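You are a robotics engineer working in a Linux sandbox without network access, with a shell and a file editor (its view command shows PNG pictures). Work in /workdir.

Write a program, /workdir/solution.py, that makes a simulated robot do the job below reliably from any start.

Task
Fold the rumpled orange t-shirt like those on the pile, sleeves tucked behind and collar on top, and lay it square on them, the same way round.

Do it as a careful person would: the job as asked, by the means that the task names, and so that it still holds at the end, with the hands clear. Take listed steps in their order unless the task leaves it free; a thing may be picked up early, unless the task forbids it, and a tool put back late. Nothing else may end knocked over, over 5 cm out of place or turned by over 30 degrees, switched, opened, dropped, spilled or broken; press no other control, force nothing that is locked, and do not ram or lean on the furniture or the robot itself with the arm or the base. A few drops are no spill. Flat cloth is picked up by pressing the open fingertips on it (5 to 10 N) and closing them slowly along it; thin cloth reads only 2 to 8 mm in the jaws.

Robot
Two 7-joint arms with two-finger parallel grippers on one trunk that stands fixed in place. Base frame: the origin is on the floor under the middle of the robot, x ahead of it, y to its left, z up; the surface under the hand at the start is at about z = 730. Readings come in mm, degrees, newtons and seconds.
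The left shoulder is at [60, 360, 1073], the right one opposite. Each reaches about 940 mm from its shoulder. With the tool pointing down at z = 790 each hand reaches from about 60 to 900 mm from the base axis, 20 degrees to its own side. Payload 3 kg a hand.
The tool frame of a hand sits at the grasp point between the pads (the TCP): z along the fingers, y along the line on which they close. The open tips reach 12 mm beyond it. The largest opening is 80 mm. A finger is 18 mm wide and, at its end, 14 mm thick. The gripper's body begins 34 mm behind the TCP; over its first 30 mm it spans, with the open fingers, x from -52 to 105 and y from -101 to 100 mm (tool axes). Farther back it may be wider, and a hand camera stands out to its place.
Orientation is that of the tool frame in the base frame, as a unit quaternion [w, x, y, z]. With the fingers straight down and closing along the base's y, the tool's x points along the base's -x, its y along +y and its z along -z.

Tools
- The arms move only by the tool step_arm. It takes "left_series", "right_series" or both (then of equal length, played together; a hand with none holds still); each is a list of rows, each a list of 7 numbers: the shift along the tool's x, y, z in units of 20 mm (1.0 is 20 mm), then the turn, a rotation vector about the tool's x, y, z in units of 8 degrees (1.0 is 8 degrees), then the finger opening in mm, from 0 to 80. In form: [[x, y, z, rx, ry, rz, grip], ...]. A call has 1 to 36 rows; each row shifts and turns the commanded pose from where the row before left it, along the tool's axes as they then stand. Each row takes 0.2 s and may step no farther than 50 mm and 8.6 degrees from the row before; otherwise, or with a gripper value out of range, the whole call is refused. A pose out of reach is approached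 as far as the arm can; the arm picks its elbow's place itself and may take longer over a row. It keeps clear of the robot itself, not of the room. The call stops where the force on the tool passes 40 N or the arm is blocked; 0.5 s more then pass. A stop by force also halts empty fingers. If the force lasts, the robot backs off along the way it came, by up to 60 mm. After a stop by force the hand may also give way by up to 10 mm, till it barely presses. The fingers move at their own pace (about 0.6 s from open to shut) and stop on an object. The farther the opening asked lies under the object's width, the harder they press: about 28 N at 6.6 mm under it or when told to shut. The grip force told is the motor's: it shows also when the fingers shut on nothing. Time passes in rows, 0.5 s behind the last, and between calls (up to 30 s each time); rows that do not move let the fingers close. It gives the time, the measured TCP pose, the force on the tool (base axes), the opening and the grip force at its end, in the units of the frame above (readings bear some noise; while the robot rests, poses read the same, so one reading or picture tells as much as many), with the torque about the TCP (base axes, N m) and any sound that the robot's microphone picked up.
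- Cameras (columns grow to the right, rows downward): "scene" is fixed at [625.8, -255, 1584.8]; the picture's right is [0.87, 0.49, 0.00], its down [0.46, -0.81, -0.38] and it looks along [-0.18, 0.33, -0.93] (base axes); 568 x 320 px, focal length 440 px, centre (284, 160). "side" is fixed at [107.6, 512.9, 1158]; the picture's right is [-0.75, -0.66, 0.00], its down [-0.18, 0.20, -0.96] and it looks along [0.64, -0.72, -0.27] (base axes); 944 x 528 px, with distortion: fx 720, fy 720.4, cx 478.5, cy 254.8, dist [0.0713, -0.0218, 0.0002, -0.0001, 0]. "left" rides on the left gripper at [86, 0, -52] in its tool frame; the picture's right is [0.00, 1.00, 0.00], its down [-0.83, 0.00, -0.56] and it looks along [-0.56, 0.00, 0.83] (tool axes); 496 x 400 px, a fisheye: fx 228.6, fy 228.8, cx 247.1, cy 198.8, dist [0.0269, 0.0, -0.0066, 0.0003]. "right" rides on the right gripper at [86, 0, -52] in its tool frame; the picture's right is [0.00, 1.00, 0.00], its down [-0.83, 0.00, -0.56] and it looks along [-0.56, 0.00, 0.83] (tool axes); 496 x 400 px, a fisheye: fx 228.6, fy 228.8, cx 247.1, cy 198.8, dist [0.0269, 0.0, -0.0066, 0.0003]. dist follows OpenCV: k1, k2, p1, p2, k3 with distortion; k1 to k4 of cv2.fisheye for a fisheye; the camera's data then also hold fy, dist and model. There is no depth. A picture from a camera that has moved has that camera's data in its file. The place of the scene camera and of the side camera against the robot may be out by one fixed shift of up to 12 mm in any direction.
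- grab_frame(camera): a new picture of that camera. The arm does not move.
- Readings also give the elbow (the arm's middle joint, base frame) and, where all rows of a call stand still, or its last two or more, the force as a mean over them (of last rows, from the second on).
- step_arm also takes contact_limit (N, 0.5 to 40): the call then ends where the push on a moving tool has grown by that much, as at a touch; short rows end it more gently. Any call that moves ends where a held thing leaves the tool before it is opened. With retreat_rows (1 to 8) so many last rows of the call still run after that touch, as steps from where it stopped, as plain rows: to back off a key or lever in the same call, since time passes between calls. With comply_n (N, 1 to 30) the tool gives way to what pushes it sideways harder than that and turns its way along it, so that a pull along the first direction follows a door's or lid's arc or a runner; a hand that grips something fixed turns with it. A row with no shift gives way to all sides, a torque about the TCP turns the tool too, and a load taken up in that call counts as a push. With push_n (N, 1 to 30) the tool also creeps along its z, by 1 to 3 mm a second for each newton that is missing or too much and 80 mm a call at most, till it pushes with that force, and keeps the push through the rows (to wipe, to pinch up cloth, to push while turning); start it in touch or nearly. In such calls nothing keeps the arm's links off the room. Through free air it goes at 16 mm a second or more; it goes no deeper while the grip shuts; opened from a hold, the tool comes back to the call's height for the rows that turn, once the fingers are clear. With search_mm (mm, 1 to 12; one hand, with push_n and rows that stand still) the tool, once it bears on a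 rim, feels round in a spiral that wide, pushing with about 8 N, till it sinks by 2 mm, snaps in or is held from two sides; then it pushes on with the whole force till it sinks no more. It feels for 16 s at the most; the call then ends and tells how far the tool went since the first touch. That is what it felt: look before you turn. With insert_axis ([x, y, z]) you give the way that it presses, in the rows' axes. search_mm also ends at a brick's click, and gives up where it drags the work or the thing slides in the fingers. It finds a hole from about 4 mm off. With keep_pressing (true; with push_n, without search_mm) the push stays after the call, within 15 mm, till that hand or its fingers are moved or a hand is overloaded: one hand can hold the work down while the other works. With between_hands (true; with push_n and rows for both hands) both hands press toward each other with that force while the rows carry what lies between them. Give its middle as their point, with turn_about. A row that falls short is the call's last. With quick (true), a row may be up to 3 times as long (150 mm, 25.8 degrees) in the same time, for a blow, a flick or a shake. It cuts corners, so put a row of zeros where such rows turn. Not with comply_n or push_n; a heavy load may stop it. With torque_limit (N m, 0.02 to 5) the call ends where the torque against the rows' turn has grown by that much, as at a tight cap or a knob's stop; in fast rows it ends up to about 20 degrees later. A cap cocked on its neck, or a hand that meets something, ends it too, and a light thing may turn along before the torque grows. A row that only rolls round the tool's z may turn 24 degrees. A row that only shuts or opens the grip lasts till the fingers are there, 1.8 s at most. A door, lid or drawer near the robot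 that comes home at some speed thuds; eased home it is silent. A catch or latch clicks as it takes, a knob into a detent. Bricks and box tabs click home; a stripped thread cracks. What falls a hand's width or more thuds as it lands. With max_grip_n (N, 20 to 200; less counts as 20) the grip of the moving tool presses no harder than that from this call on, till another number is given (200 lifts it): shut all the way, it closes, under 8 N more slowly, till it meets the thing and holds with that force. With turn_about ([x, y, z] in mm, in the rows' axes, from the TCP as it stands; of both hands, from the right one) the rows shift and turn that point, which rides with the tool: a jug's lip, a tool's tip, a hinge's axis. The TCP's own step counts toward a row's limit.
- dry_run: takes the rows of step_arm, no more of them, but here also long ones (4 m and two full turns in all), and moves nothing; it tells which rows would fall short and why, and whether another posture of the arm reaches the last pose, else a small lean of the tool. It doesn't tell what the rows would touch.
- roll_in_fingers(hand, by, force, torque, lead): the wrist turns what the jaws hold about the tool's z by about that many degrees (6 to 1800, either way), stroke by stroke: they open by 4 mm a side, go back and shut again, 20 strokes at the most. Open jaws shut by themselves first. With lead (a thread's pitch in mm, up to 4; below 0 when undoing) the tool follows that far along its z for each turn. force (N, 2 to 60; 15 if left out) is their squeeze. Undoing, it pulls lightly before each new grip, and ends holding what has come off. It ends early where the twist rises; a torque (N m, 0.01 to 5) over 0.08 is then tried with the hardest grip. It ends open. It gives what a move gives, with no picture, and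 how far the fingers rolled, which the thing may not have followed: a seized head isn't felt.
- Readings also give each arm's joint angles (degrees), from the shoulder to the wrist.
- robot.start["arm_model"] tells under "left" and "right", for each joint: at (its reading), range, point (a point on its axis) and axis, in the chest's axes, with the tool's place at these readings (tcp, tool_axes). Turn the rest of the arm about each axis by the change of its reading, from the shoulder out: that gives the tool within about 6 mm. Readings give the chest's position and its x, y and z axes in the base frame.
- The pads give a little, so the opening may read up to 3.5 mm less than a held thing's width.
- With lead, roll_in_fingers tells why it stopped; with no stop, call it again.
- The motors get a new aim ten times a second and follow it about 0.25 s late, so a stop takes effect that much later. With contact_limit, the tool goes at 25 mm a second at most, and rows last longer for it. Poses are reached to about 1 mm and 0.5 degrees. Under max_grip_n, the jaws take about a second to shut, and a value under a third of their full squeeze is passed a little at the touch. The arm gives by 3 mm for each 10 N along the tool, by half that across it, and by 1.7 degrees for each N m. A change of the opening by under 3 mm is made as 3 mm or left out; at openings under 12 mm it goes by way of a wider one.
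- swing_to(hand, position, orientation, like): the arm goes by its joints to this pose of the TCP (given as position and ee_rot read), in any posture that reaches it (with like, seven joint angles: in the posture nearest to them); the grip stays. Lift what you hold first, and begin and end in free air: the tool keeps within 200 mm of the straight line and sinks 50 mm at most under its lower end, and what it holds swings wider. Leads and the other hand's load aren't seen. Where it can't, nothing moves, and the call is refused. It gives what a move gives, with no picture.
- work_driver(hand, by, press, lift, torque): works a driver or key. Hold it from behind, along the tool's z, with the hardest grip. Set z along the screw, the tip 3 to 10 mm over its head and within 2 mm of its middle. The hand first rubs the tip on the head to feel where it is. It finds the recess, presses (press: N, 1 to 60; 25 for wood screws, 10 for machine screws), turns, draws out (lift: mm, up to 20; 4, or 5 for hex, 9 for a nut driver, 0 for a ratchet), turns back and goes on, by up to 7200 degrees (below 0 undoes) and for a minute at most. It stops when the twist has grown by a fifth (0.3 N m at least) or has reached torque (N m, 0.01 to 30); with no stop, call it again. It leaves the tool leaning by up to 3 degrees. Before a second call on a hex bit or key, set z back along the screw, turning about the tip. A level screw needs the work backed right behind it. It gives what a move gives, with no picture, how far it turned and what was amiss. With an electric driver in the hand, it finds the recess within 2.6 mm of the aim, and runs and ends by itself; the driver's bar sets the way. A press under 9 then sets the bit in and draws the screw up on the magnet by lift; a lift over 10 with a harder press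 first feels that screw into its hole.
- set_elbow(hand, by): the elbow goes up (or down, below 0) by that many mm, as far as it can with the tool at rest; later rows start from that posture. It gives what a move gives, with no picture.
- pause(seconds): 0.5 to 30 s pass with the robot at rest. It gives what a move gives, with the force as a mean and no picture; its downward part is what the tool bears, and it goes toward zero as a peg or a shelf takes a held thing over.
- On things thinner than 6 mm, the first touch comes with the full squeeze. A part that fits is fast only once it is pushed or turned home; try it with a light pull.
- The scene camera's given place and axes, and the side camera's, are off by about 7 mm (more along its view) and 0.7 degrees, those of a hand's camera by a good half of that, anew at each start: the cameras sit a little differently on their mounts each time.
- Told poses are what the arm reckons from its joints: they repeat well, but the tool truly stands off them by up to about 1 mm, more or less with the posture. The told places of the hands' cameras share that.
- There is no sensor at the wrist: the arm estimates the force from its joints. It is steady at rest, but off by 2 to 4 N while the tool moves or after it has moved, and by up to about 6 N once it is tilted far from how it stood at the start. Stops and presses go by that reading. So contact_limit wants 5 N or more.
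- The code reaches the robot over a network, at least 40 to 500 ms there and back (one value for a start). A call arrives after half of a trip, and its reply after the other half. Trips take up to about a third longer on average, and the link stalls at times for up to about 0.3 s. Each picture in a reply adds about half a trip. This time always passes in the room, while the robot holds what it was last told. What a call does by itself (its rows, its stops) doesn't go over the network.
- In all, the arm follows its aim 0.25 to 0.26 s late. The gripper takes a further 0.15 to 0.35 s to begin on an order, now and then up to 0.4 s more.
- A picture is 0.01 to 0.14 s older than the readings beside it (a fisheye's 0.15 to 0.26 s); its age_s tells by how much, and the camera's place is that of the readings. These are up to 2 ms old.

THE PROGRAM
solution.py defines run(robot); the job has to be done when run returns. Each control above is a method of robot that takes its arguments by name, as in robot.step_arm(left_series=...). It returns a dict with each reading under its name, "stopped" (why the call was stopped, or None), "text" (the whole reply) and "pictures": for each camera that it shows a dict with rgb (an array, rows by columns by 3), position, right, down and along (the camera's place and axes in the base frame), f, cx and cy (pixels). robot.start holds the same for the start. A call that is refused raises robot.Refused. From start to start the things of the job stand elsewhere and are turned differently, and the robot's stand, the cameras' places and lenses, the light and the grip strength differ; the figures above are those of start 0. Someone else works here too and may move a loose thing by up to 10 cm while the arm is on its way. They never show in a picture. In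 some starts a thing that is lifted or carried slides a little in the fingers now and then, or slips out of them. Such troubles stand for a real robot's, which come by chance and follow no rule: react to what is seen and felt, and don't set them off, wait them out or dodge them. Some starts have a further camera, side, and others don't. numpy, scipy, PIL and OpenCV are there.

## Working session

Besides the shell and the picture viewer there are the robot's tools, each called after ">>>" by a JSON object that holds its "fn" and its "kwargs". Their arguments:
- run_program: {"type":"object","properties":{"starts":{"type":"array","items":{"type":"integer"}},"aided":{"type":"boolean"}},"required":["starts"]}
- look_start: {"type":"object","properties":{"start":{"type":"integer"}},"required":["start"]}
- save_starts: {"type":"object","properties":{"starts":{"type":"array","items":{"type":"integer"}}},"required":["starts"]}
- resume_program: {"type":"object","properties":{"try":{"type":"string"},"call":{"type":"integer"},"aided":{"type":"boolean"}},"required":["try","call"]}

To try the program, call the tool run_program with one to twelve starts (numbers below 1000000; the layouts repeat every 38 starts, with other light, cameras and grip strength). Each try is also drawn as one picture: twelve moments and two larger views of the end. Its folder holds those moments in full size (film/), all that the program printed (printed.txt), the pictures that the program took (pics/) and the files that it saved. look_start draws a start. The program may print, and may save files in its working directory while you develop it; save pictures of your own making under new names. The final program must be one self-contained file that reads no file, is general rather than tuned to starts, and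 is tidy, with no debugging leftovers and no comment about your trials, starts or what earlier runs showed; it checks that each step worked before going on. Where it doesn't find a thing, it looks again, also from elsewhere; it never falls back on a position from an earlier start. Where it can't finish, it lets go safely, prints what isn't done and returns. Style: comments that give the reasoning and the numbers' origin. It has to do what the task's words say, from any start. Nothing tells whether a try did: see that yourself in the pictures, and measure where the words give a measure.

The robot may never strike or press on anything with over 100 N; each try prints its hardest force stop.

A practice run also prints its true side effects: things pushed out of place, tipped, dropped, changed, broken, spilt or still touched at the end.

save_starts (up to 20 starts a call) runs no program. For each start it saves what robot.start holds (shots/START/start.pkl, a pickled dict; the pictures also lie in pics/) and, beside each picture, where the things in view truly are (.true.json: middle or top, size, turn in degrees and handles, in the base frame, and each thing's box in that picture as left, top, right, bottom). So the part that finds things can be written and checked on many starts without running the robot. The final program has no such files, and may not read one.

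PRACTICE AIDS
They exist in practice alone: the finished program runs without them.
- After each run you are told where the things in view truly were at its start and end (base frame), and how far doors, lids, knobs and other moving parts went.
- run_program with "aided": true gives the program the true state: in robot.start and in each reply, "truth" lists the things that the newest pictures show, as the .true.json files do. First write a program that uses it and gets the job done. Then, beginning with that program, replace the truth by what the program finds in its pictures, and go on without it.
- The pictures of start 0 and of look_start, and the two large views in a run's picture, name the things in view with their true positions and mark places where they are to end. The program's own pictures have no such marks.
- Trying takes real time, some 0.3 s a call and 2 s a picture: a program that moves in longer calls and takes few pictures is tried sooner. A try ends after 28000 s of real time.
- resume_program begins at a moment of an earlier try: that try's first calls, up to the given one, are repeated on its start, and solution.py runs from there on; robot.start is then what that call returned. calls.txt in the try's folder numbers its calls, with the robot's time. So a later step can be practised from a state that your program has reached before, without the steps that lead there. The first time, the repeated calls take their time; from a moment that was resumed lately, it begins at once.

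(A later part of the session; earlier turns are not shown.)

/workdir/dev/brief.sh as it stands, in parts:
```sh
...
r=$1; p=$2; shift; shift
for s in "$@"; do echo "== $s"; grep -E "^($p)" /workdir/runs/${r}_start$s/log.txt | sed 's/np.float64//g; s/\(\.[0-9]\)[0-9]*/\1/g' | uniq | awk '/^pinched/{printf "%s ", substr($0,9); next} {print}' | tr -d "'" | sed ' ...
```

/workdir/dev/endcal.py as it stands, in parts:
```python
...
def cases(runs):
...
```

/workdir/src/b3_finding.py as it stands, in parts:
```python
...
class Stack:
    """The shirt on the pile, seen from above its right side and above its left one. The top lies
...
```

```bash
cd /workdir && grep -E '^(stack|TROUBLE|Trace|folded|lie)' /tmp/f/log.txt | cut -c1-200; python3 - <<'E'
import sys
sys.path.insert(0,'/workdir/dev')
from endcal import *
import os; os.chdir('/tmp/f'); open('log.txt','w')
for name,k,cam,pile,c,neck,top in cases(['029']):
    s=Stack([cam,cam],pile); print(name,k,s.blemished,round(s.share,2),s.fault)
E
```

```text
lie 541 -81 up False length 507 wedge 98 hem 307 True fold [-102, -105, -109, -111, -119, -127, -136, -150] bow 7 span [ 94.  99. 115.] True
lie 603 -92 up True length 500 wedge 101 hem 260 True fold [-102, -99, -97, -95, -94, -94, -93, -91] bow 2 span [99. 96. 74.] False
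lie 609 -90 up False length 504 wedge 97 hem 266 True fold [-95, -95, -95, -97, -95, -95, -95, -100] bow 2 span [98. 89. 84.] True
folded [468. 120.] 91.2 length 486 widths [205, 205, 207, 207, 205, 201, 201] widest 107
folded [467. 184.] 91.0 length 249 widths [205, 207, 207, 205, 207, 209, 209] widest 110
folded [467. 185.] 91.0 length 251 widths [205, 207, 207, 205, 207, 209, 209] widest 110
stack over [ 8. 18.] neck [109.   1.] angle 2.4 [18.1, 8.0, 1.5, 0.5, 2.4, 1.7, 220.0] False 0.72
TROUBLE the pile does not slide back to its place ['run', 'work', 'return_pile']
29_3 0 True 0.91 it is creased
29_4 0 True 0.96 it reaches past the pile's edges
29_4 1 True 0.99 it reaches past the pile's edges
29_9 0 True 1.13 it is creased
29_9 1 False 0.6 its collar is not at the far edge
29_9 2 False 0.58 its collar is not at the far edge
29_15 0 True 0.94 it is creased
29_15 1 True 0.85 it reaches past the pile's edges
29_16 0 False 0.72 it reaches past the pile's edges
29_16 1 True 0.84 its collar is off the middle
29_18 0 False 0.73 it reaches past the pile's edges
29_18 1 False 0.49 it reaches past the pile's edges
29_20 0 False 0.48 it reaches past the pile's edges
29_20 1 False 0.45 it reaches past the pile's edges
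29_23 0 True 0.88 it reaches past the pile's edges
29_23 1 False 0.74 it reaches past the pile's edges
29_27 0 True 1.22 its collar is off the middle
29_27 1 True 1.14 its collar is off the middle
29_29 0 True 1.54 its collar is off the middle
29_29 1 True 0.96 its collar is off the middle
29_29 2 True 0.87 its collar is off the middle
```

>>> {"fn": "run_program", "kwargs": {"starts": [24,31,34,36,37,1,26,28,2,10,21,35], "aided": true}}

```text
start 24: the program ran to its end; ended at 421 s after 186 calls; force stops 1, the hardest at 40 N; side effects: none; picture: runs/030_start24/film.png
truly, at the start (base frame, mm): orange t-shirt middle [583.0, -81.0, 756.0], its own corners (two of the hem, then the upper outer ends) [[524.0, -88.0, 736.0], [562.0, -50.0, 732.0], [584.0, -116.0, 731.0], [622.0, 60.0, 737.0]], the middle of its top edge [632.0, -55.0, 732.0], 20% lying open; folded orange t-shirt middle [668.0, -465.0, 761.0], turned -106.0 degrees; folded orange t-shirt middle [663.0, -474.0, 740.0], turned -109.0 degrees
truly, at the end (base frame, mm): orange t-shirt middle [652.0, -464.0, 785.0], its own corners (two of the hem, then the upper outer ends) [[752.0, -380.0, 771.0], [702.0, -572.0, 778.0], [710.0, -454.0, 793.0], [699.0, -399.0, 789.0]], the middle of its top edge [774.0, -495.0, 773.0], 30% lying open; folded orange t-shirt middle [663.0, -464.0, 761.0], turned -105.0 degrees; folded orange t-shirt middle [666.0, -474.0, 740.0], turned -107.0 degrees
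The shirt lies folded on the pile.

start 31: the program ran to its end; ended at 316 s after 155 calls; force stops 0; side effects: none; picture: runs/030_start31/film.png
truly, at the start (base frame, mm): orange t-shirt middle [586.0, 31.0, 756.0], its own corners (two of the hem, then the upper outer ends) [[534.0, 0.0, 736.0], [554.0, 50.0, 732.0], [600.0, -1.0, 731.0], [565.0, 175.0, 737.0]], the middle of its top edge [620.0, 74.0, 732.0], 20% lying open; folded orange t-shirt middle [631.0, -445.0, 761.0], turned -97.0 degrees; folded orange t-shirt middle [628.0, -459.0, 740.0], turned -100.0 degrees
truly, at the end (base frame, mm): orange t-shirt middle [620.0, -442.0, 784.0], its own corners (two of the hem, then the upper outer ends) [[721.0, -374.0, 780.0], [708.0, -541.0, 782.0], [662.0, -410.0, 786.0], [629.0, -419.0, 778.0]], the middle of its top edge [751.0, -449.0, 773.0], 29% lying open; folded orange t-shirt middle [633.0, -438.0, 761.0], turned -96.0 degrees; folded orange t-shirt middle [637.0, -447.0, 740.0], turned -96.0 degrees
The shirt lies folded on the pile.

start 34: the program ran to its end; ended at 274 s after 133 calls; force stops 0; side effects: none; picture: runs/030_start34/film.png
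truly, at the start (base frame, mm): orange t-shirt middle [625.0, -2.0, 756.0], its own corners (two of the hem, then the upper outer ends) [[567.0, -15.0, 736.0], [601.0, 27.0, 732.0], [629.0, -36.0, 731.0], [649.0, 142.0, 737.0]], the middle of its top edge [671.0, 29.0, 732.0], 20% lying open; folded orange t-shirt middle [592.0, -444.0, 761.0], turned -71.0 degrees; folded orange t-shirt middle [595.0, -446.0, 740.0], turned -74.0 degrees
truly, at the end (base frame, mm): orange t-shirt middle [582.0, -433.0, 785.0], its own corners (two of the hem, then the upper outer ends) [[637.0, -320.0, 781.0], [708.0, -483.0, 773.0], [619.0, -384.0, 796.0], [596.0, -376.0, 793.0]], the middle of its top edge [701.0, -404.0, 773.0], 28% lying open; folded orange t-shirt middle [597.0, -438.0, 761.0], turned -70.0 degrees; folded orange t-shirt middle [599.0, -437.0, 740.0], turned -71.0 degrees
The shirt lies folded on the pile.

start 36: the program ran to its end; ended at 290 s after 136 calls; force stops 0; side effects: none; picture: runs/030_start36/film.png
truly, at the start (base frame, mm): orange t-shirt middle [653.0, 13.0, 756.0], its own corners (two of the hem, then the upper outer ends) [[594.0, 3.0, 736.0], [630.0, 43.0, 732.0], [655.0, -22.0, 731.0], [683.0, 156.0, 737.0]], the middle of its top edge [700.0, 42.0, 732.0], 20% lying open; folded orange t-shirt middle [692.0, -453.0, 761.0], turned -66.0 degrees; folded orange t-shirt middle [695.0, -460.0, 740.0], turned -68.0 degrees
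truly, at the end (base frame, mm): orange t-shirt middle [703.0, -455.0, 786.0], its own corners (two of the hem, then the upper outer ends) [[736.0, -336.0, 786.0], [810.0, -478.0, 773.0], [728.0, -404.0, 799.0], [727.0, -394.0, 789.0]], the middle of its top edge [818.0, -413.0, 769.0], 29% lying open; folded orange t-shirt middle [701.0, -450.0, 761.0], turned -65.0 degrees; folded orange t-shirt middle [704.0, -454.0, 740.0], turned -66.0 degrees
The shirt lies folded on the pile.

start 37: the program ran to its end; ended at 405 s after 167 calls; force stops 0; side effects: none; picture: runs/030_start37/film.png
truly, at the start (base frame, mm): orange t-shirt middle [596.0, -75.0, 756.0], its own corners (two of the hem, then the upper outer ends) [[537.0, -76.0, 736.0], [579.0, -42.0, 732.0], [593.0, -110.0, 731.0], [649.0, 61.0, 737.0]], the middle of its top edge [648.0, -55.0, 732.0], 20% lying open; folded orange t-shirt middle [647.0, -403.0, 761.0], turned -82.0 degrees; folded orange t-shirt middle [649.0, -405.0, 740.0], turned -84.0 degrees
truly, at the end (base frame, mm): orange t-shirt middle [628.0, -406.0, 783.0], its own corners (two of the hem, then the upper outer ends) [[700.0, -310.0, 781.0], [740.0, -504.0, 760.0], [680.0, -395.0, 776.0], [676.0, -348.0, 778.0]], the middle of its top edge [757.0, -392.0, 773.0], 32% lying open; folded orange t-shirt middle [645.0, -406.0, 761.0], turned -83.0 degrees; folded orange t-shirt middle [651.0, -402.0, 740.0], turned -83.0 degrees
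The shirt lies folded on the pile.

start 1: the program ran to its end; ended at 380 s after 155 calls; force stops 0; side effects: none; picture: runs/030_start1/film.png
truly, at the start (base frame, mm): orange t-shirt middle [646.0, -4.0, 756.0], its own corners (two of the hem, then the upper outer ends) [[600.0, -43.0, 736.0], [611.0, 10.0, 732.0], [665.0, -33.0, 731.0], [600.0, 134.0, 737.0]], the middle of its top edge [672.0, 44.0, 732.0], 20% lying open; folded orange t-shirt middle [703.0, -377.0, 761.0], turned -59.0 degrees; folded orange t-shirt middle [706.0, -384.0, 740.0], turned -62.0 degrees
truly, at the end (base frame, mm): orange t-shirt middle [708.0, -376.0, 783.0], its own corners (two of the hem, then the upper outer ends) [[766.0, -264.0, 782.0], [852.0, -413.0, 772.0], [729.0, -335.0, 794.0], [726.0, -306.0, 785.0]], the middle of its top edge [814.0, -309.0, 773.0], 30% lying open; folded orange t-shirt middle [715.0, -374.0, 761.0], turned -58.0 degrees; folded orange t-shirt middle [716.0, -378.0, 740.0], turned -60.0 degrees
Setback: the shirt is not neat: it is creased
Not done: the shirt does not lie folded on the pile.

start 26: the program ran to its end; ended at 298 s after 132 calls; force stops 0; side effects: none; picture: runs/030_start26/film.png
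truly, at the start (base frame, mm): orange t-shirt middle [557.0, 51.0, 756.0], its own corners (two of the hem, then the upper outer ends) [[499.0, 35.0, 736.0], [531.0, 79.0, 732.0], [562.0, 17.0, 731.0], [573.0, 197.0, 737.0]], the middle of its top edge [601.0, 85.0, 732.0], 20% lying open; folded orange t-shirt middle [479.0, -245.0, 761.0], turned -80.0 degrees; folded orange t-shirt middle [481.0, -246.0, 740.0], turned -83.0 degrees
truly, at the end (base frame, mm): orange t-shirt middle [456.0, -241.0, 784.0], its own corners (two of the hem, then the upper outer ends) [[515.0, -142.0, 778.0], [571.0, -294.0, 788.0], [512.0, -218.0, 787.0], [505.0, -161.0, 791.0]], the middle of its top edge [581.0, -231.0, 773.0], 30% lying open; folded orange t-shirt middle [479.0, -244.0, 761.0], turned -80.0 degrees; folded orange t-shirt middle [481.0, -246.0, 740.0], turned -83.0 degrees
The shirt lies folded on the pile.

start 28: the program ran to its end; ended at 324 s after 160 calls; force stops 0; side effects: none; picture: runs/030_start28/film.png
truly, at the start (base frame, mm): orange t-shirt middle [441.0, 58.0, 756.0], its own corners (two of the hem, then the upper outer ends) [[381.0, 55.0, 736.0], [422.0, 90.0, 732.0], [438.0, 23.0, 731.0], [490.0, 195.0, 737.0]], the middle of its top edge [491.0, 80.0, 732.0], 20% lying open; folded orange t-shirt middle [391.0, -209.0, 761.0], turned -102.0 degrees; folded orange t-shirt middle [388.0, -221.0, 740.0], turned -105.0 degrees
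truly, at the end (base frame, mm): orange t-shirt middle [369.0, -190.0, 783.0], its own corners (two of the hem, then the upper outer ends) [[460.0, -130.0, 778.0], [457.0, -280.0, 773.0], [424.0, -185.0, 783.0], [431.0, -139.0, 787.0]], the middle of its top edge [493.0, -220.0, 773.0], 31% lying open; folded orange t-shirt middle [394.0, -196.0, 761.0], turned -100.0 degrees; folded orange t-shirt middle [393.0, -209.0, 740.0], turned -103.0 degrees
The shirt lies folded on the pile.

start 2: the program ran to its end; ended at 544 s after 198 calls; force stops 0; side effects: shirt is still touched; picture: runs/030_start2/film.png
truly, at the start (base frame, mm): orange t-shirt middle [684.0, 121.0, 756.0], its own corners (two of the hem, then the upper outer ends) [[643.0, 77.0, 736.0], [648.0, 130.0, 732.0], [706.0, 94.0, 731.0], [621.0, 253.0, 737.0]], the middle of its top edge [704.0, 172.0, 732.0], 20% lying open; folded orange t-shirt middle [668.0, -204.0, 761.0], turned -118.0 degrees; folded orange t-shirt middle [662.0, -206.0, 740.0], turned -121.0 degrees
truly, at the end (base frame, mm): orange t-shirt middle [544.0, 363.0, 750.0], its own corners (two of the hem, then the upper outer ends) [[633.0, 133.0, 732.0], [495.0, 105.0, 803.0], [627.0, 440.0, 747.0], [689.0, 492.0, 733.0]], the middle of its top edge [514.0, 548.0, 762.0], 52% lying open; folded orange t-shirt middle [668.0, -204.0, 761.0], turned -118.0 degrees; folded orange t-shirt middle [662.0, -206.0, 740.0], turned -121.0 degrees
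Setback: forced
EXC KeyError('time')

start 10: the program ran to its end; ended at 482 s after 185 calls; force stops 0; side effects: none; picture: runs/030_start10/film.png
truly, at the start (base frame, mm): orange t-shirt middle [430.0, 43.0, 756.0], its own corners (two of the hem, then the upper outer ends) [[376.0, 18.0, 736.0], [400.0, 66.0, 732.0], [441.0, 10.0, 731.0], [422.0, 189.0, 737.0]], the middle of its top edge [468.0, 83.0, 732.0], 21% lying open; folded orange t-shirt middle [381.0, -311.0, 761.0], turned -93.0 degrees; wash basket middle [745.0, 560.0, 795.0], turned -90.0 degrees; folded orange t-shirt middle [378.0, -322.0, 740.0], turned -96.0 degrees
truly, at the end (base frame, mm): orange t-shirt middle [372.0, 158.0, 735.0], its own corners (two of the hem, then the upper outer ends) [[256.0, -85.0, 736.0], [535.0, -76.0, 732.0], [601.0, 304.0, 731.0], [366.0, 262.0, 743.0]], the middle of its top edge [323.0, 373.0, 732.0], 80% lying open
Setback: forced
EXC KeyError('opened')

start 21: the program ran to its end; ended at 542 s after 198 calls; force stops 0; side effects: shirt is still touched; picture: runs/030_start21/film.png
truly, at the start (base frame, mm): orange t-shirt middle [683.0, 47.0, 756.0], its own corners (two of the hem, then the upper outer ends) [[631.0, 19.0, 736.0], [653.0, 68.0, 732.0], [697.0, 15.0, 731.0], [668.0, 193.0, 737.0]], the middle of its top edge [720.0, 90.0, 732.0], 20% lying open; folded orange t-shirt middle [760.0, -403.0, 761.0], turned -74.0 degrees; folded orange t-shirt middle [762.0, -405.0, 740.0], turned -77.0 degrees
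truly, at the end (base frame, mm): orange t-shirt middle [853.0, 181.0, 996.0], its own corners (two of the hem, then the upper outer ends) [[812.0, 132.0, 880.0], [844.0, -51.0, 1112.0], [869.0, 54.0, 792.0], [847.0, 460.0, 1124.0]], the middle of its top edge [853.0, 314.0, 883.0], 19% lying open; wash basket middle [995.0, 510.0, 795.0], turned -90.0 degrees
Setback: forced
EXC KeyError('time')

start 35: the program ran to its end; ended at 541 s after 233 calls; force stops 0; side effects: shirt is still touched; picture: runs/030_start35/film.png
truly, at the start (base frame, mm): orange t-shirt middle [571.0, 76.0, 756.0], its own corners (two of the hem, then the upper outer ends) [[515.0, 55.0, 736.0], [544.0, 101.0, 732.0], [580.0, 42.0, 731.0], [576.0, 222.0, 737.0]], the middle of its top edge [613.0, 112.0, 732.0], 20% lying open; folded orange t-shirt middle [680.0, -269.0, 761.0], turned -110.0 degrees; folded orange t-shirt middle [676.0, -275.0, 740.0], turned -112.0 degrees
truly, at the end (base frame, mm): orange t-shirt middle [463.0, 240.0, 741.0], its own corners (two of the hem, then the upper outer ends) [[413.0, 200.0, 731.0], [368.0, 455.0, 739.0], [662.0, 373.0, 732.0], [371.0, 3.0, 771.0]], the middle of its top edge [560.0, 110.0, 732.0], 49% lying open; wash basket middle [895.0, 510.0, 795.0], turned -90.0 degrees
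Setback: forced
EXC KeyError('time')
```

```bash
cd /workdir; python3 dev/first.py 030; python3 dev/neck.py 030; for s in 24 31 34 36 37 1 26 28 2 10 21 35; do echo "== $s"; grep -E '^(lie|folded|stack|TROUBLE|again|tail|diagonal)' runs/030_start$s/log.txt | sed 's/fold \[.*\] bow/bow/' | cut -c1-130 | awk '/^(tail|again|diag)/{printf "%s | ",$0; next} {print}'; done
```

```text
1 corners [[-124,-107,18],[91,-108,0],[116,65,9],[-138,87,13]] top 39 hem [[58,70,7],[65,-107,-6]] neck [104,14,2]  half 91 free 210 skew 10
1 corners [[-115,-101,23],[93,-123,0],[105,106,1],[-113,108,17]] top 37 hem [[101,69,11],[97,-104,1]] neck [119,5,3]  again half 89 mid -17 -3 start -128 free 196 skew -3
24 corners [[-102,-117,27],[101,-120,5],[98,93,10],[-125,95,19]] top 38 hem [[64,110,2],[65,-93,7]] neck [115,1,2]  half 100 free 196 skew 2
24 corners [[-104,-117,17],[102,-121,5],[106,83,10],[-118,97,20]] top 38 hem [[64,104,0],[66,-94,7]] neck [115,-1,2] 
26 corners [[-110,-114,15],[113,-102,8],[113,84,24],[-123,96,19]] top 38 hem [[64,86,9],[74,-60,8]] neck [119,-22,2]  half 92 free 203 skew 8
26 corners [[-119,-106,17],[84,-113,7],[87,109,28],[-141,100,18]] top 41 hem [[53,94,7],[82,-65,17]] neck [103,-5,2]  again half 94 mid -10 -21 start -124 free 211 skew -9
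28 corners [[-135,-113,16],[96,-121,-2],[99,101,8],[-120,99,18]] top 41 hem [[62,66,7],[55,-98,5]] neck [113,-20,2]  half 96 free 206 skew -2
28 corners [[-125,-115,7],[84,-126,5],[86,115,19],[-136,99,14]] top 36 hem [[55,75,7],[78,-75,2]] neck [103,-10,2]  again half 94 mid -7 -26 start -128 free 212 skew -6
28 corners [[-127,-113,9],[84,-120,4],[85,117,18],[-138,102,12]] top 36 hem [[54,76,7],[77,-72,2]] neck [102,-6,2] 
31 corners [[-103,-117,25],[106,-106,7],[73,116,3],[-130,89,23]] top 36 hem [[80,75,10],[84,-92,11]] neck [118,5,1]  half 95 free 192 skew 10
31 corners [[-104,-120,24],[106,-110,7],[74,113,3],[-123,86,26]] top 40 hem [[81,73,9],[85,-95,11]] neck [119,1,2] 
34 corners [[-115,-101,19],[90,-100,26],[77,127,-1],[-126,96,24]] top 40 hem [[79,100,10],[88,-80,2]] neck [108,-3,2]  half 93 free 189 skew 3
34 corners [[-115,-102,18],[91,-100,26],[76,121,-1],[-127,93,24]] top 39 hem [[78,97,10],[89,-80,2]] neck [109,-4,2] 
36 corners [[-104,-109,20],[104,-105,7],[120,91,14],[-115,83,24]] top 41 hem [[79,91,16],[87,-68,2]] neck [121,-12,-2]  half 88 free 188 skew 4
36 corners [[-105,-110,20],[103,-109,5],[121,88,14],[-113,84,24]] top 40 hem [[80,89,15],[87,-71,2]] neck [122,-16,-2] 
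37 corners [[-107,-125,27],[99,-118,-8],[114,88,14],[-122,104,27]] top 38 hem [[64,96,5],[50,-110,-5]] neck [123,-10,0]  half 103 free 199 skew 6
37 corners [[-118,-116,27],[88,-116,-5],[91,117,19],[-132,114,19]] top 35 hem [[67,90,9],[80,-109,-9]] neck [113,2,2]  again half 102 mid -13 -18 start -122 free 207 skew -9
37 corners [[-116,-121,27],[90,-118,-8],[90,111,19],[-128,110,6]] top 36 hem [[66,89,10],[82,-109,-11]] neck [113,0,2] 
 1 [ 96 92 106] |  94.1 L478 neck [230, -13]  hem [[-230,-52],[-228,77]]  | 101.3 L254 neck [102, -24]  hem [[98,-65],[113,75]]     skew 10 | end 14
 2 [ 95 94 103] |  89.9 L475 neck [222, -3]   hem [[-230,-69],[-235,44]] 
10 [100 88 111] |  92.7 L480 neck [237, -4]   hem [[-220,-45],[-225,64]] 
21 [101 91 109] |  93.1 L472 neck [230, -8]   hem [[-231,-83],[-230,78]] 
24 [95 75 98] |  94.1 L484 neck [237, -15]  hem [[-237,-93],[-214,94]]  |  96.4 L238 neck [110, -11]  hem [[99,-106],[108,74]]    skew 2 | end 1
26 [ 87 70 116] |  94.2 L483 neck [226, 5]    hem [[-226,-48],[-241,68]]  |  98.4 L247 neck [106, 5]    hem [[95,-68],[117,57]]     skew 8 | end -22
28 [ 93 95 105] |  92.3 L481 neck [225, 13]   hem [[-226,-48],[-239,62]]  |  93.8 L249 neck [107, 8]    hem [[99,-54],[102,61]]     skew -2 | end -20
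31 [101 100 110] |  92.6 L469 neck [235, -9]   hem [[-226,-53],[-234,95]]  |  98.8 L237 neck [108, -13]  hem [[106,-64],[127,82]]    skew 10 | end 5
34 [ 89 84 106] |  93.4 L463 neck [232, -11]  hem [[-215,-68],[-238,66]]  |  96.3 L231 neck [101, -14]  hem [[104,-67],[115,61]]    skew 3 | end -3
35 [97 88 99] |  92.0 L475 neck [232, -12]  hem [[-236,-72],[-227,76]] 
36 [93 88 94] |  94.3 L465 neck [233, -6]   hem [[-225,-60],[-231,68]]  |  95.7 L232 neck [111, -4]   hem [[115,-72],[125,66]]    skew 4 | end -12
37 [ 99 96 101] |  93.7 L475 neck [232, -10]  hem [[-228,-55],[-233,77]]  |  96.4 L243 neck [108, -3]   hem [[92,-63],[114,64]]     skew 6 | end -10
== 24
tail [480. -74.] 405 | diagonal 596 -136 | lie 533 -83 up False length 506 wedge 99 hem 302 True bow 2 span [ 81.  86. 121.] False
lie 564 -86 up True length 498 wedge 102 hem 299 True bow 2 span [ 99.  94. 116.] False
lie 569 -84 up False length 506 wedge 95 hem 300 True bow 1 span [ 92.  82. 119.] False
lie 482 -84 up True length 493 wedge 100 hem 300 True bow 2 span [ 88.  82. 114.] False
lie 500 -87 up False length 504 wedge 97 hem 264 True bow 2 span [95. 75. 98.] True
folded [441. 118.] 94.1 length 484 widths [214, 236, 232, 225, 213, 207, 201] widest 120
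folded [424. 157.] 96.2 length 238 widths [230, 222, 220, 214, 212, 208, 208] widest 116
folded [425. 157.] 96.4 length 238 widths [228, 222, 220, 216, 212, 208, 208] widest 115
stack over [12. 21.] neck [119.  -4.] angle 4.2 [21.0, 9.0, 4.5, 8.8, 4.2, 1.8, 408.0] False 0.84
stack over [ 9. 18.] neck [118.  -2.] angle 4.1 [17.7, 8.5, 1.6, 7.5, 4.1, 2.4, 324.0] False 0.71
== 31
tail [534. -64.] 395 | diagonal 612 -137 | lie 622 -85 up False length 493 wedge 98 hem 304 True bow 8 span [105. 106. 118.] True
lie 668 -87 up True length 488 wedge 100 hem 299 True bow 2 span [104. 109. 113.] False
lie 644 -86 up False length 489 wedge 100 hem 292 True bow 2 span [101. 100. 110.] True
folded [478. 133.] 92.6 length 469 widths [217, 219, 219, 214, 213, 211, 209] widest 111
folded [479. 185.] 98.5 length 237 widths [221, 230, 223, 215, 217, 217, 221] widest 115
folded [479. 185.] 98.8 length 237 widths [219, 228, 223, 216, 217, 215, 222] widest 115
stack over [ 9. 14.] neck [116.   7.] angle 6.7 [13.8, 10.0, 6.7, 6.1, 6.7, 2.3, 620.0] False 0.67
stack over [10. 17.] neck [116.   6.] angle 7.2 [17.4, 10.0, 5.8, 5.5, 7.2, 1.8, 536.0] False 0.72
== 34
tail [552. -54.] 384 | diagonal 636 -136 | lie 521 -84 up False length 483 wedge 97 hem 304 True bow 14 span [ 87.  92. 123.] False
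lie 541 -87 up True length 477 wedge 100 hem 284 True bow 2 span [98. 95. 99.] False
lie 527 -83 up False length 483 wedge 96 hem 290 True bow 2 span [ 89.  84. 106.] True
folded [512. 156.] 93.4 length 463 widths [203, 204, 203, 206, 203, 202, 197] widest 105
folded [509. 214.] 96.4 length 230 widths [213, 211, 205, 202, 202, 205, 207] widest 107
folded [509. 214.] 96.3 length 231 widths [213, 211, 204, 202, 201, 204, 206] widest 107
stack over [ 6. 16.] neck [111.  -7.] angle -4.8 [16.1, 7.0, 6.7, 1.2, 4.8, 3.6, 524.0] False 0.66
stack over [ 9. 11.] neck [108.  -6.] angle -4.2 [10.8, 5.0, 5.7, 1.7, 4.2, 3.1, 416.0] False 0.56
== 36
tail [600. -80.] 412 | diagonal 633 -139 | lie 498 -87 up False length 478 wedge 99 hem 293 True bow 3 span [107. 113. 120.] False
lie 595 -89 up True length 484 wedge 103 hem 268 True bow 6 span [86. 86. 81.] False
lie 538 -86 up False length 483 wedge 97 hem 280 True bow 3 span [93. 88. 94.] True
folded [531. 152.] 94.3 length 465 widths [209, 213, 210, 203, 202, 204, 205] widest 108
folded [523. 211.] 96.7 length 233 widths [207, 206, 206, 202, 203, 201, 204] widest 110
folded [524. 210.] 95.7 length 232 widths [204, 206, 207, 203, 200, 200, 207] widest 112
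stack over [ 8. 12.] neck [127. -10.] angle -2.1 [12.2, 10.5, 10.2, 16.9, 2.1, 2.8, 416.0] False 0.77
stack over [ 8. 10.] neck [126.  -8.] angle -2.4 [10.0, 9.5, 8.2, 16.4, 2.4, 2.9, 572.0] False 0.75
== 37
tail [488. -60.] 391 | diagonal 634 -135 | lie 618 -85 up False length 498 wedge 100 hem 302 True bow 7 span [ 99. 106. 117.] True
lie 702 -87 up True length 496 wedge 100 hem 286 True bow 2 span [ 99. 100.  97.] False
lie 655 -86 up False length 497 wedge 100 hem 284 True bow 2 span [ 99.  96. 101.] True
folded [476. 130.] 93.7 length 475 widths [215, 210, 215, 213, 212, 208, 209] widest 112
folded [471. 184.] 96.7 length 244 widths [232, 233, 228, 222, 220, 218, 219] widest 119
folded [471. 184.] 96.4 length 243 widths [234, 232, 228, 224, 220, 218, 220] widest 119
stack over [11. 29.] neck [118. -10.] angle -0.3 [29.5, 9.5, 9.9, 8.3, 0.3, 3.1, 60.0] True 1.18
stack over [17. 22.] neck [104.   3.] angle 1.5 [22.1, 11.0, 3.3, 6.5, 1.5, 3.5, 260.0] True 0.89
stack over [16. 20.] neck [102.   3.] angle 3.0 [19.9, 6.0, 2.7, 7.8, 3.0, 3.6, 548.0] False 0.8
== 1
tail [600. -64.] 395 | diagonal 720 -139 | lie 524 -85 up False length 499 wedge 98 hem 299 True bow 6 span [101.  66. 112.] True
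lie 672 -87 up True length 493 wedge 103 hem 293 True bow 5 span [ 99. 100. 102.] False
lie 591 -85 up False length 500 wedge 95 hem 286 True bow 4 span [ 96.  92. 106.] True
folded [583. 166.] 94.1 length 478 widths [210, 214, 214, 207, 203, 205, 200] widest 111
folded [579. 260.] 101.3 length 254 widths [209, 215, 207, 201, 203, 207, 213] widest 109
folded [579. 260.] 101.3 length 254 widths [210, 214, 207, 201, 206, 207, 213] widest 109
stack over [17. 19.] neck [101.   7.] angle 4.9 [19.3, 8.0, 7.3, 8.9, 4.9, 3.2, 1484.0] True 1.24
stack over [ 3. 14.] neck [105.   5.] angle -1.3 [14.4, 11.0, 4.6, 5.3, 1.3, 2.7, 1368.0] True 1.14
TROUBLE the shirt is not neat: it is creased ['run', 'work', 'check_stack']
== 26
tail [402.  54.] 381 | diagonal 679 -136 | lie 615 -84 up False length 503 wedge 97 hem 298 True bow 17 span [ 86.  93. 108.] False
lie 660 -84 up True length 498 wedge 101 hem 298 True bow 3 span [ 94.  93. 111.] False
lie 481 -82 up False length 502 wedge 95 hem 293 True bow 2 span [ 87.  70. 116.] True
folded [387. 217.] 94.2 length 483 widths [206, 213, 214, 209, 210, 207, 202] widest 110
folded [390. 119.] 98.2 length 247 widths [213, 216, 214, 209, 209, 209, 211] widest 111
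folded [390. 119.] 98.4 length 247 widths [212, 217, 215, 211, 208, 209, 211] widest 111
stack over [ 7. 14.] neck [120. -23.] angle -3.0 [14.1, 7.5, 23.4, 9.5, 3.0, 1.9, 188.0] True 1.11
stack over [19. 16.] neck [100.  -5.] angle 0.3 [18.9, 12.0, 4.9, 10.5, 0.3, 1.9, 152.0] False 0.8
== 28
tail [492.  76.] 397 | diagonal 639 -133 | lie 534 -85 up False length 496 wedge 100 hem 296 True bow 7 span [100.  88. 111.] True
lie 700 -86 up True length 492 wedge 104 hem 293 True bow 3 span [101. 107. 108.] False
lie 607 -85 up False length 500 wedge 96 hem 286 True bow 2 span [ 93.  95. 105.] True
folded [354. 256.] 92.3 length 481 widths [205, 209, 213, 218, 215, 217, 215] widest 111
folded [360.  92.] 93.9 length 249 widths [219, 218, 217, 219, 222, 221, 222] widest 111
folded [360.  93.] 93.8 length 249 widths [219, 218, 217, 219, 222, 221, 221] widest 111
stack over [10. 23.] neck [118. -19.] angle -4.2 [23.1, 8.5, 19.4, 7.7, 4.2, 3.1, 208.0] True 0.92
stack over [18. 16.] neck [102.  -1.] angle 0.2 [18.4, 4.0, 0.5, 8.4, 0.2, 3.7, 324.0] False 0.74
stack over [16. 16.] neck [103.  -2.] angle 0.8 [16.4, 4.5, 2.0, 7.4, 0.8, 3.9, 256.0] False 0.71
== 2
tail [632. 118.] 393 | diagonal 696 -138 | lie 564 -80 up False length 490 wedge 104 hem 304 True bow 8 span [ 79.  96. 127.] False
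lie 634 -90 up True length 481 wedge 100 hem 286 True bow 3 span [111. 105. 105.] False
lie 556 -86 up False length 491 wedge 101 hem 284 True bow 2 span [ 95.  94. 103.] True
folded [565. 291.] 89.9 length 475 widths [201, 201, 203, 207, 205, 203, 205] widest 105
folded [563. 261.] 90.1 length 235 widths [211, 207, 209, 209, 211, 211, 209] widest 107
TROUBLE forced ['run', 'work', '_b']
again [706. 474.] | again [608. 528.] | again [626. 454.] | tail [524. 192.] 331 | diagonal 311 -123 | again [724. 244.] | tail [496. 518.] 0 | again [674. 398.] | again [634. 430.] | tail [576. 214.] 297 | == 10
tail [464. -54.] 405 | diagonal 615 -131 | lie 530 -82 up False length 493 wedge 101 hem 307 True bow 2 span [ 89.  99. 126.] False
lie 673 -86 up True length 486 wedge 106 hem 293 True bow 2 span [ 99. 101. 111.] False
lie 581 -85 up False length 498 wedge 98 hem 284 True bow 2 span [100.  88. 111.] True
folded [343. 137.] 92.7 length 480 widths [203, 207, 211, 213, 212, 209, 205] widest 108
folded [344. 106.] 92.4 length 248 widths [221, 215, 209, 211, 211, 211, 209] widest 111
TROUBLE forced ['run', 'work', '_b']
tail [426.  58.] 295 | diagonal 319 -68 | again [472. -64.] | tail [360. -32.] 392 | diagonal 291 -1 | again [572. 306.] | tail [482. -60.] 413 | diagonal 484 136 | again [518. 284.] | tail [474. -64.] 415 | diagonal 649 -134 | lie 581 -83 up True length 493 wedge 99 hem 316 True bow 3 span [ 86. 105. 131.] False
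== 21
tail [580. -80.] 411 | diagonal 707 -138 | lie 523 -83 up False length 486 wedge 100 hem 301 True bow 5 span [ 90. 102. 125.] False
lie 675 -88 up True length 488 wedge 100 hem 292 True bow 2 span [ 93.  96. 109.] False
lie 601 -86 up False length 494 wedge 100 hem 290 True bow 2 span [101.  91. 109.] True
folded [580. 169.] 93.1 length 472 widths [228, 227, 222, 211, 209, 205, 205] widest 116
folded [576. 270.] 92.3 length 242 widths [215, 221, 223, 221, 218, 218, 217] widest 116
TROUBLE forced ['run', 'work', '_b']
again [660. 240.] | tail [510. 392.] 0 | again [652. 188.] | tail [550.  10.] 327 | diagonal 240 -124 | again [640. 406.] | tail [670.   2.] 334 | diagonal 284 -116 | again [692. 116.] | tail [598. -72.] 403 | diagonal 464 136 | again [732. 326.] | tail [674. -62.] 398 | == 35
tail [548.  20.] 400 | diagonal 629 -135 | lie 616 -82 up False length 501 wedge 99 hem 319 True bow 4 span [ 90.  97. 131.] False
lie 637 -89 up True length 491 wedge 99 hem 270 True bow 2 span [99. 97. 94.] False
lie 619 -89 up False length 498 wedge 98 hem 282 True bow 3 span [97. 88. 99.] True
folded [475. 203.] 92.0 length 475 widths [221, 220, 219, 215, 209, 207, 201] widest 113
folded [475. 186.] 98.7 length 245 widths [224, 222, 215, 213, 216, 220, 230] widest 116
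TROUBLE forced ['run', 'work', '_b']
again [590. 344.] | again [522. 330.] | tail [478. 152.] 272 | diagonal 365 -56 | again [630. 490.] | tail [576.  28.] 397 | diagonal 351 -1 | again [716.  34.] | tail [488.  30.] 393 | diagonal 289 -166 | again [582. 264.] | tail [432. 114.] 321 | diagonal 287 -55 | again [708. 116.] | tail [588.  92.] 337 | diagonal 521 133 | again [658. 370.] | 
```

```bash
cd /workdir && python3 dev/sheet.py 030 all 'd\d\d_(end)' 7 170 0.8
```

```text
(no output)
```

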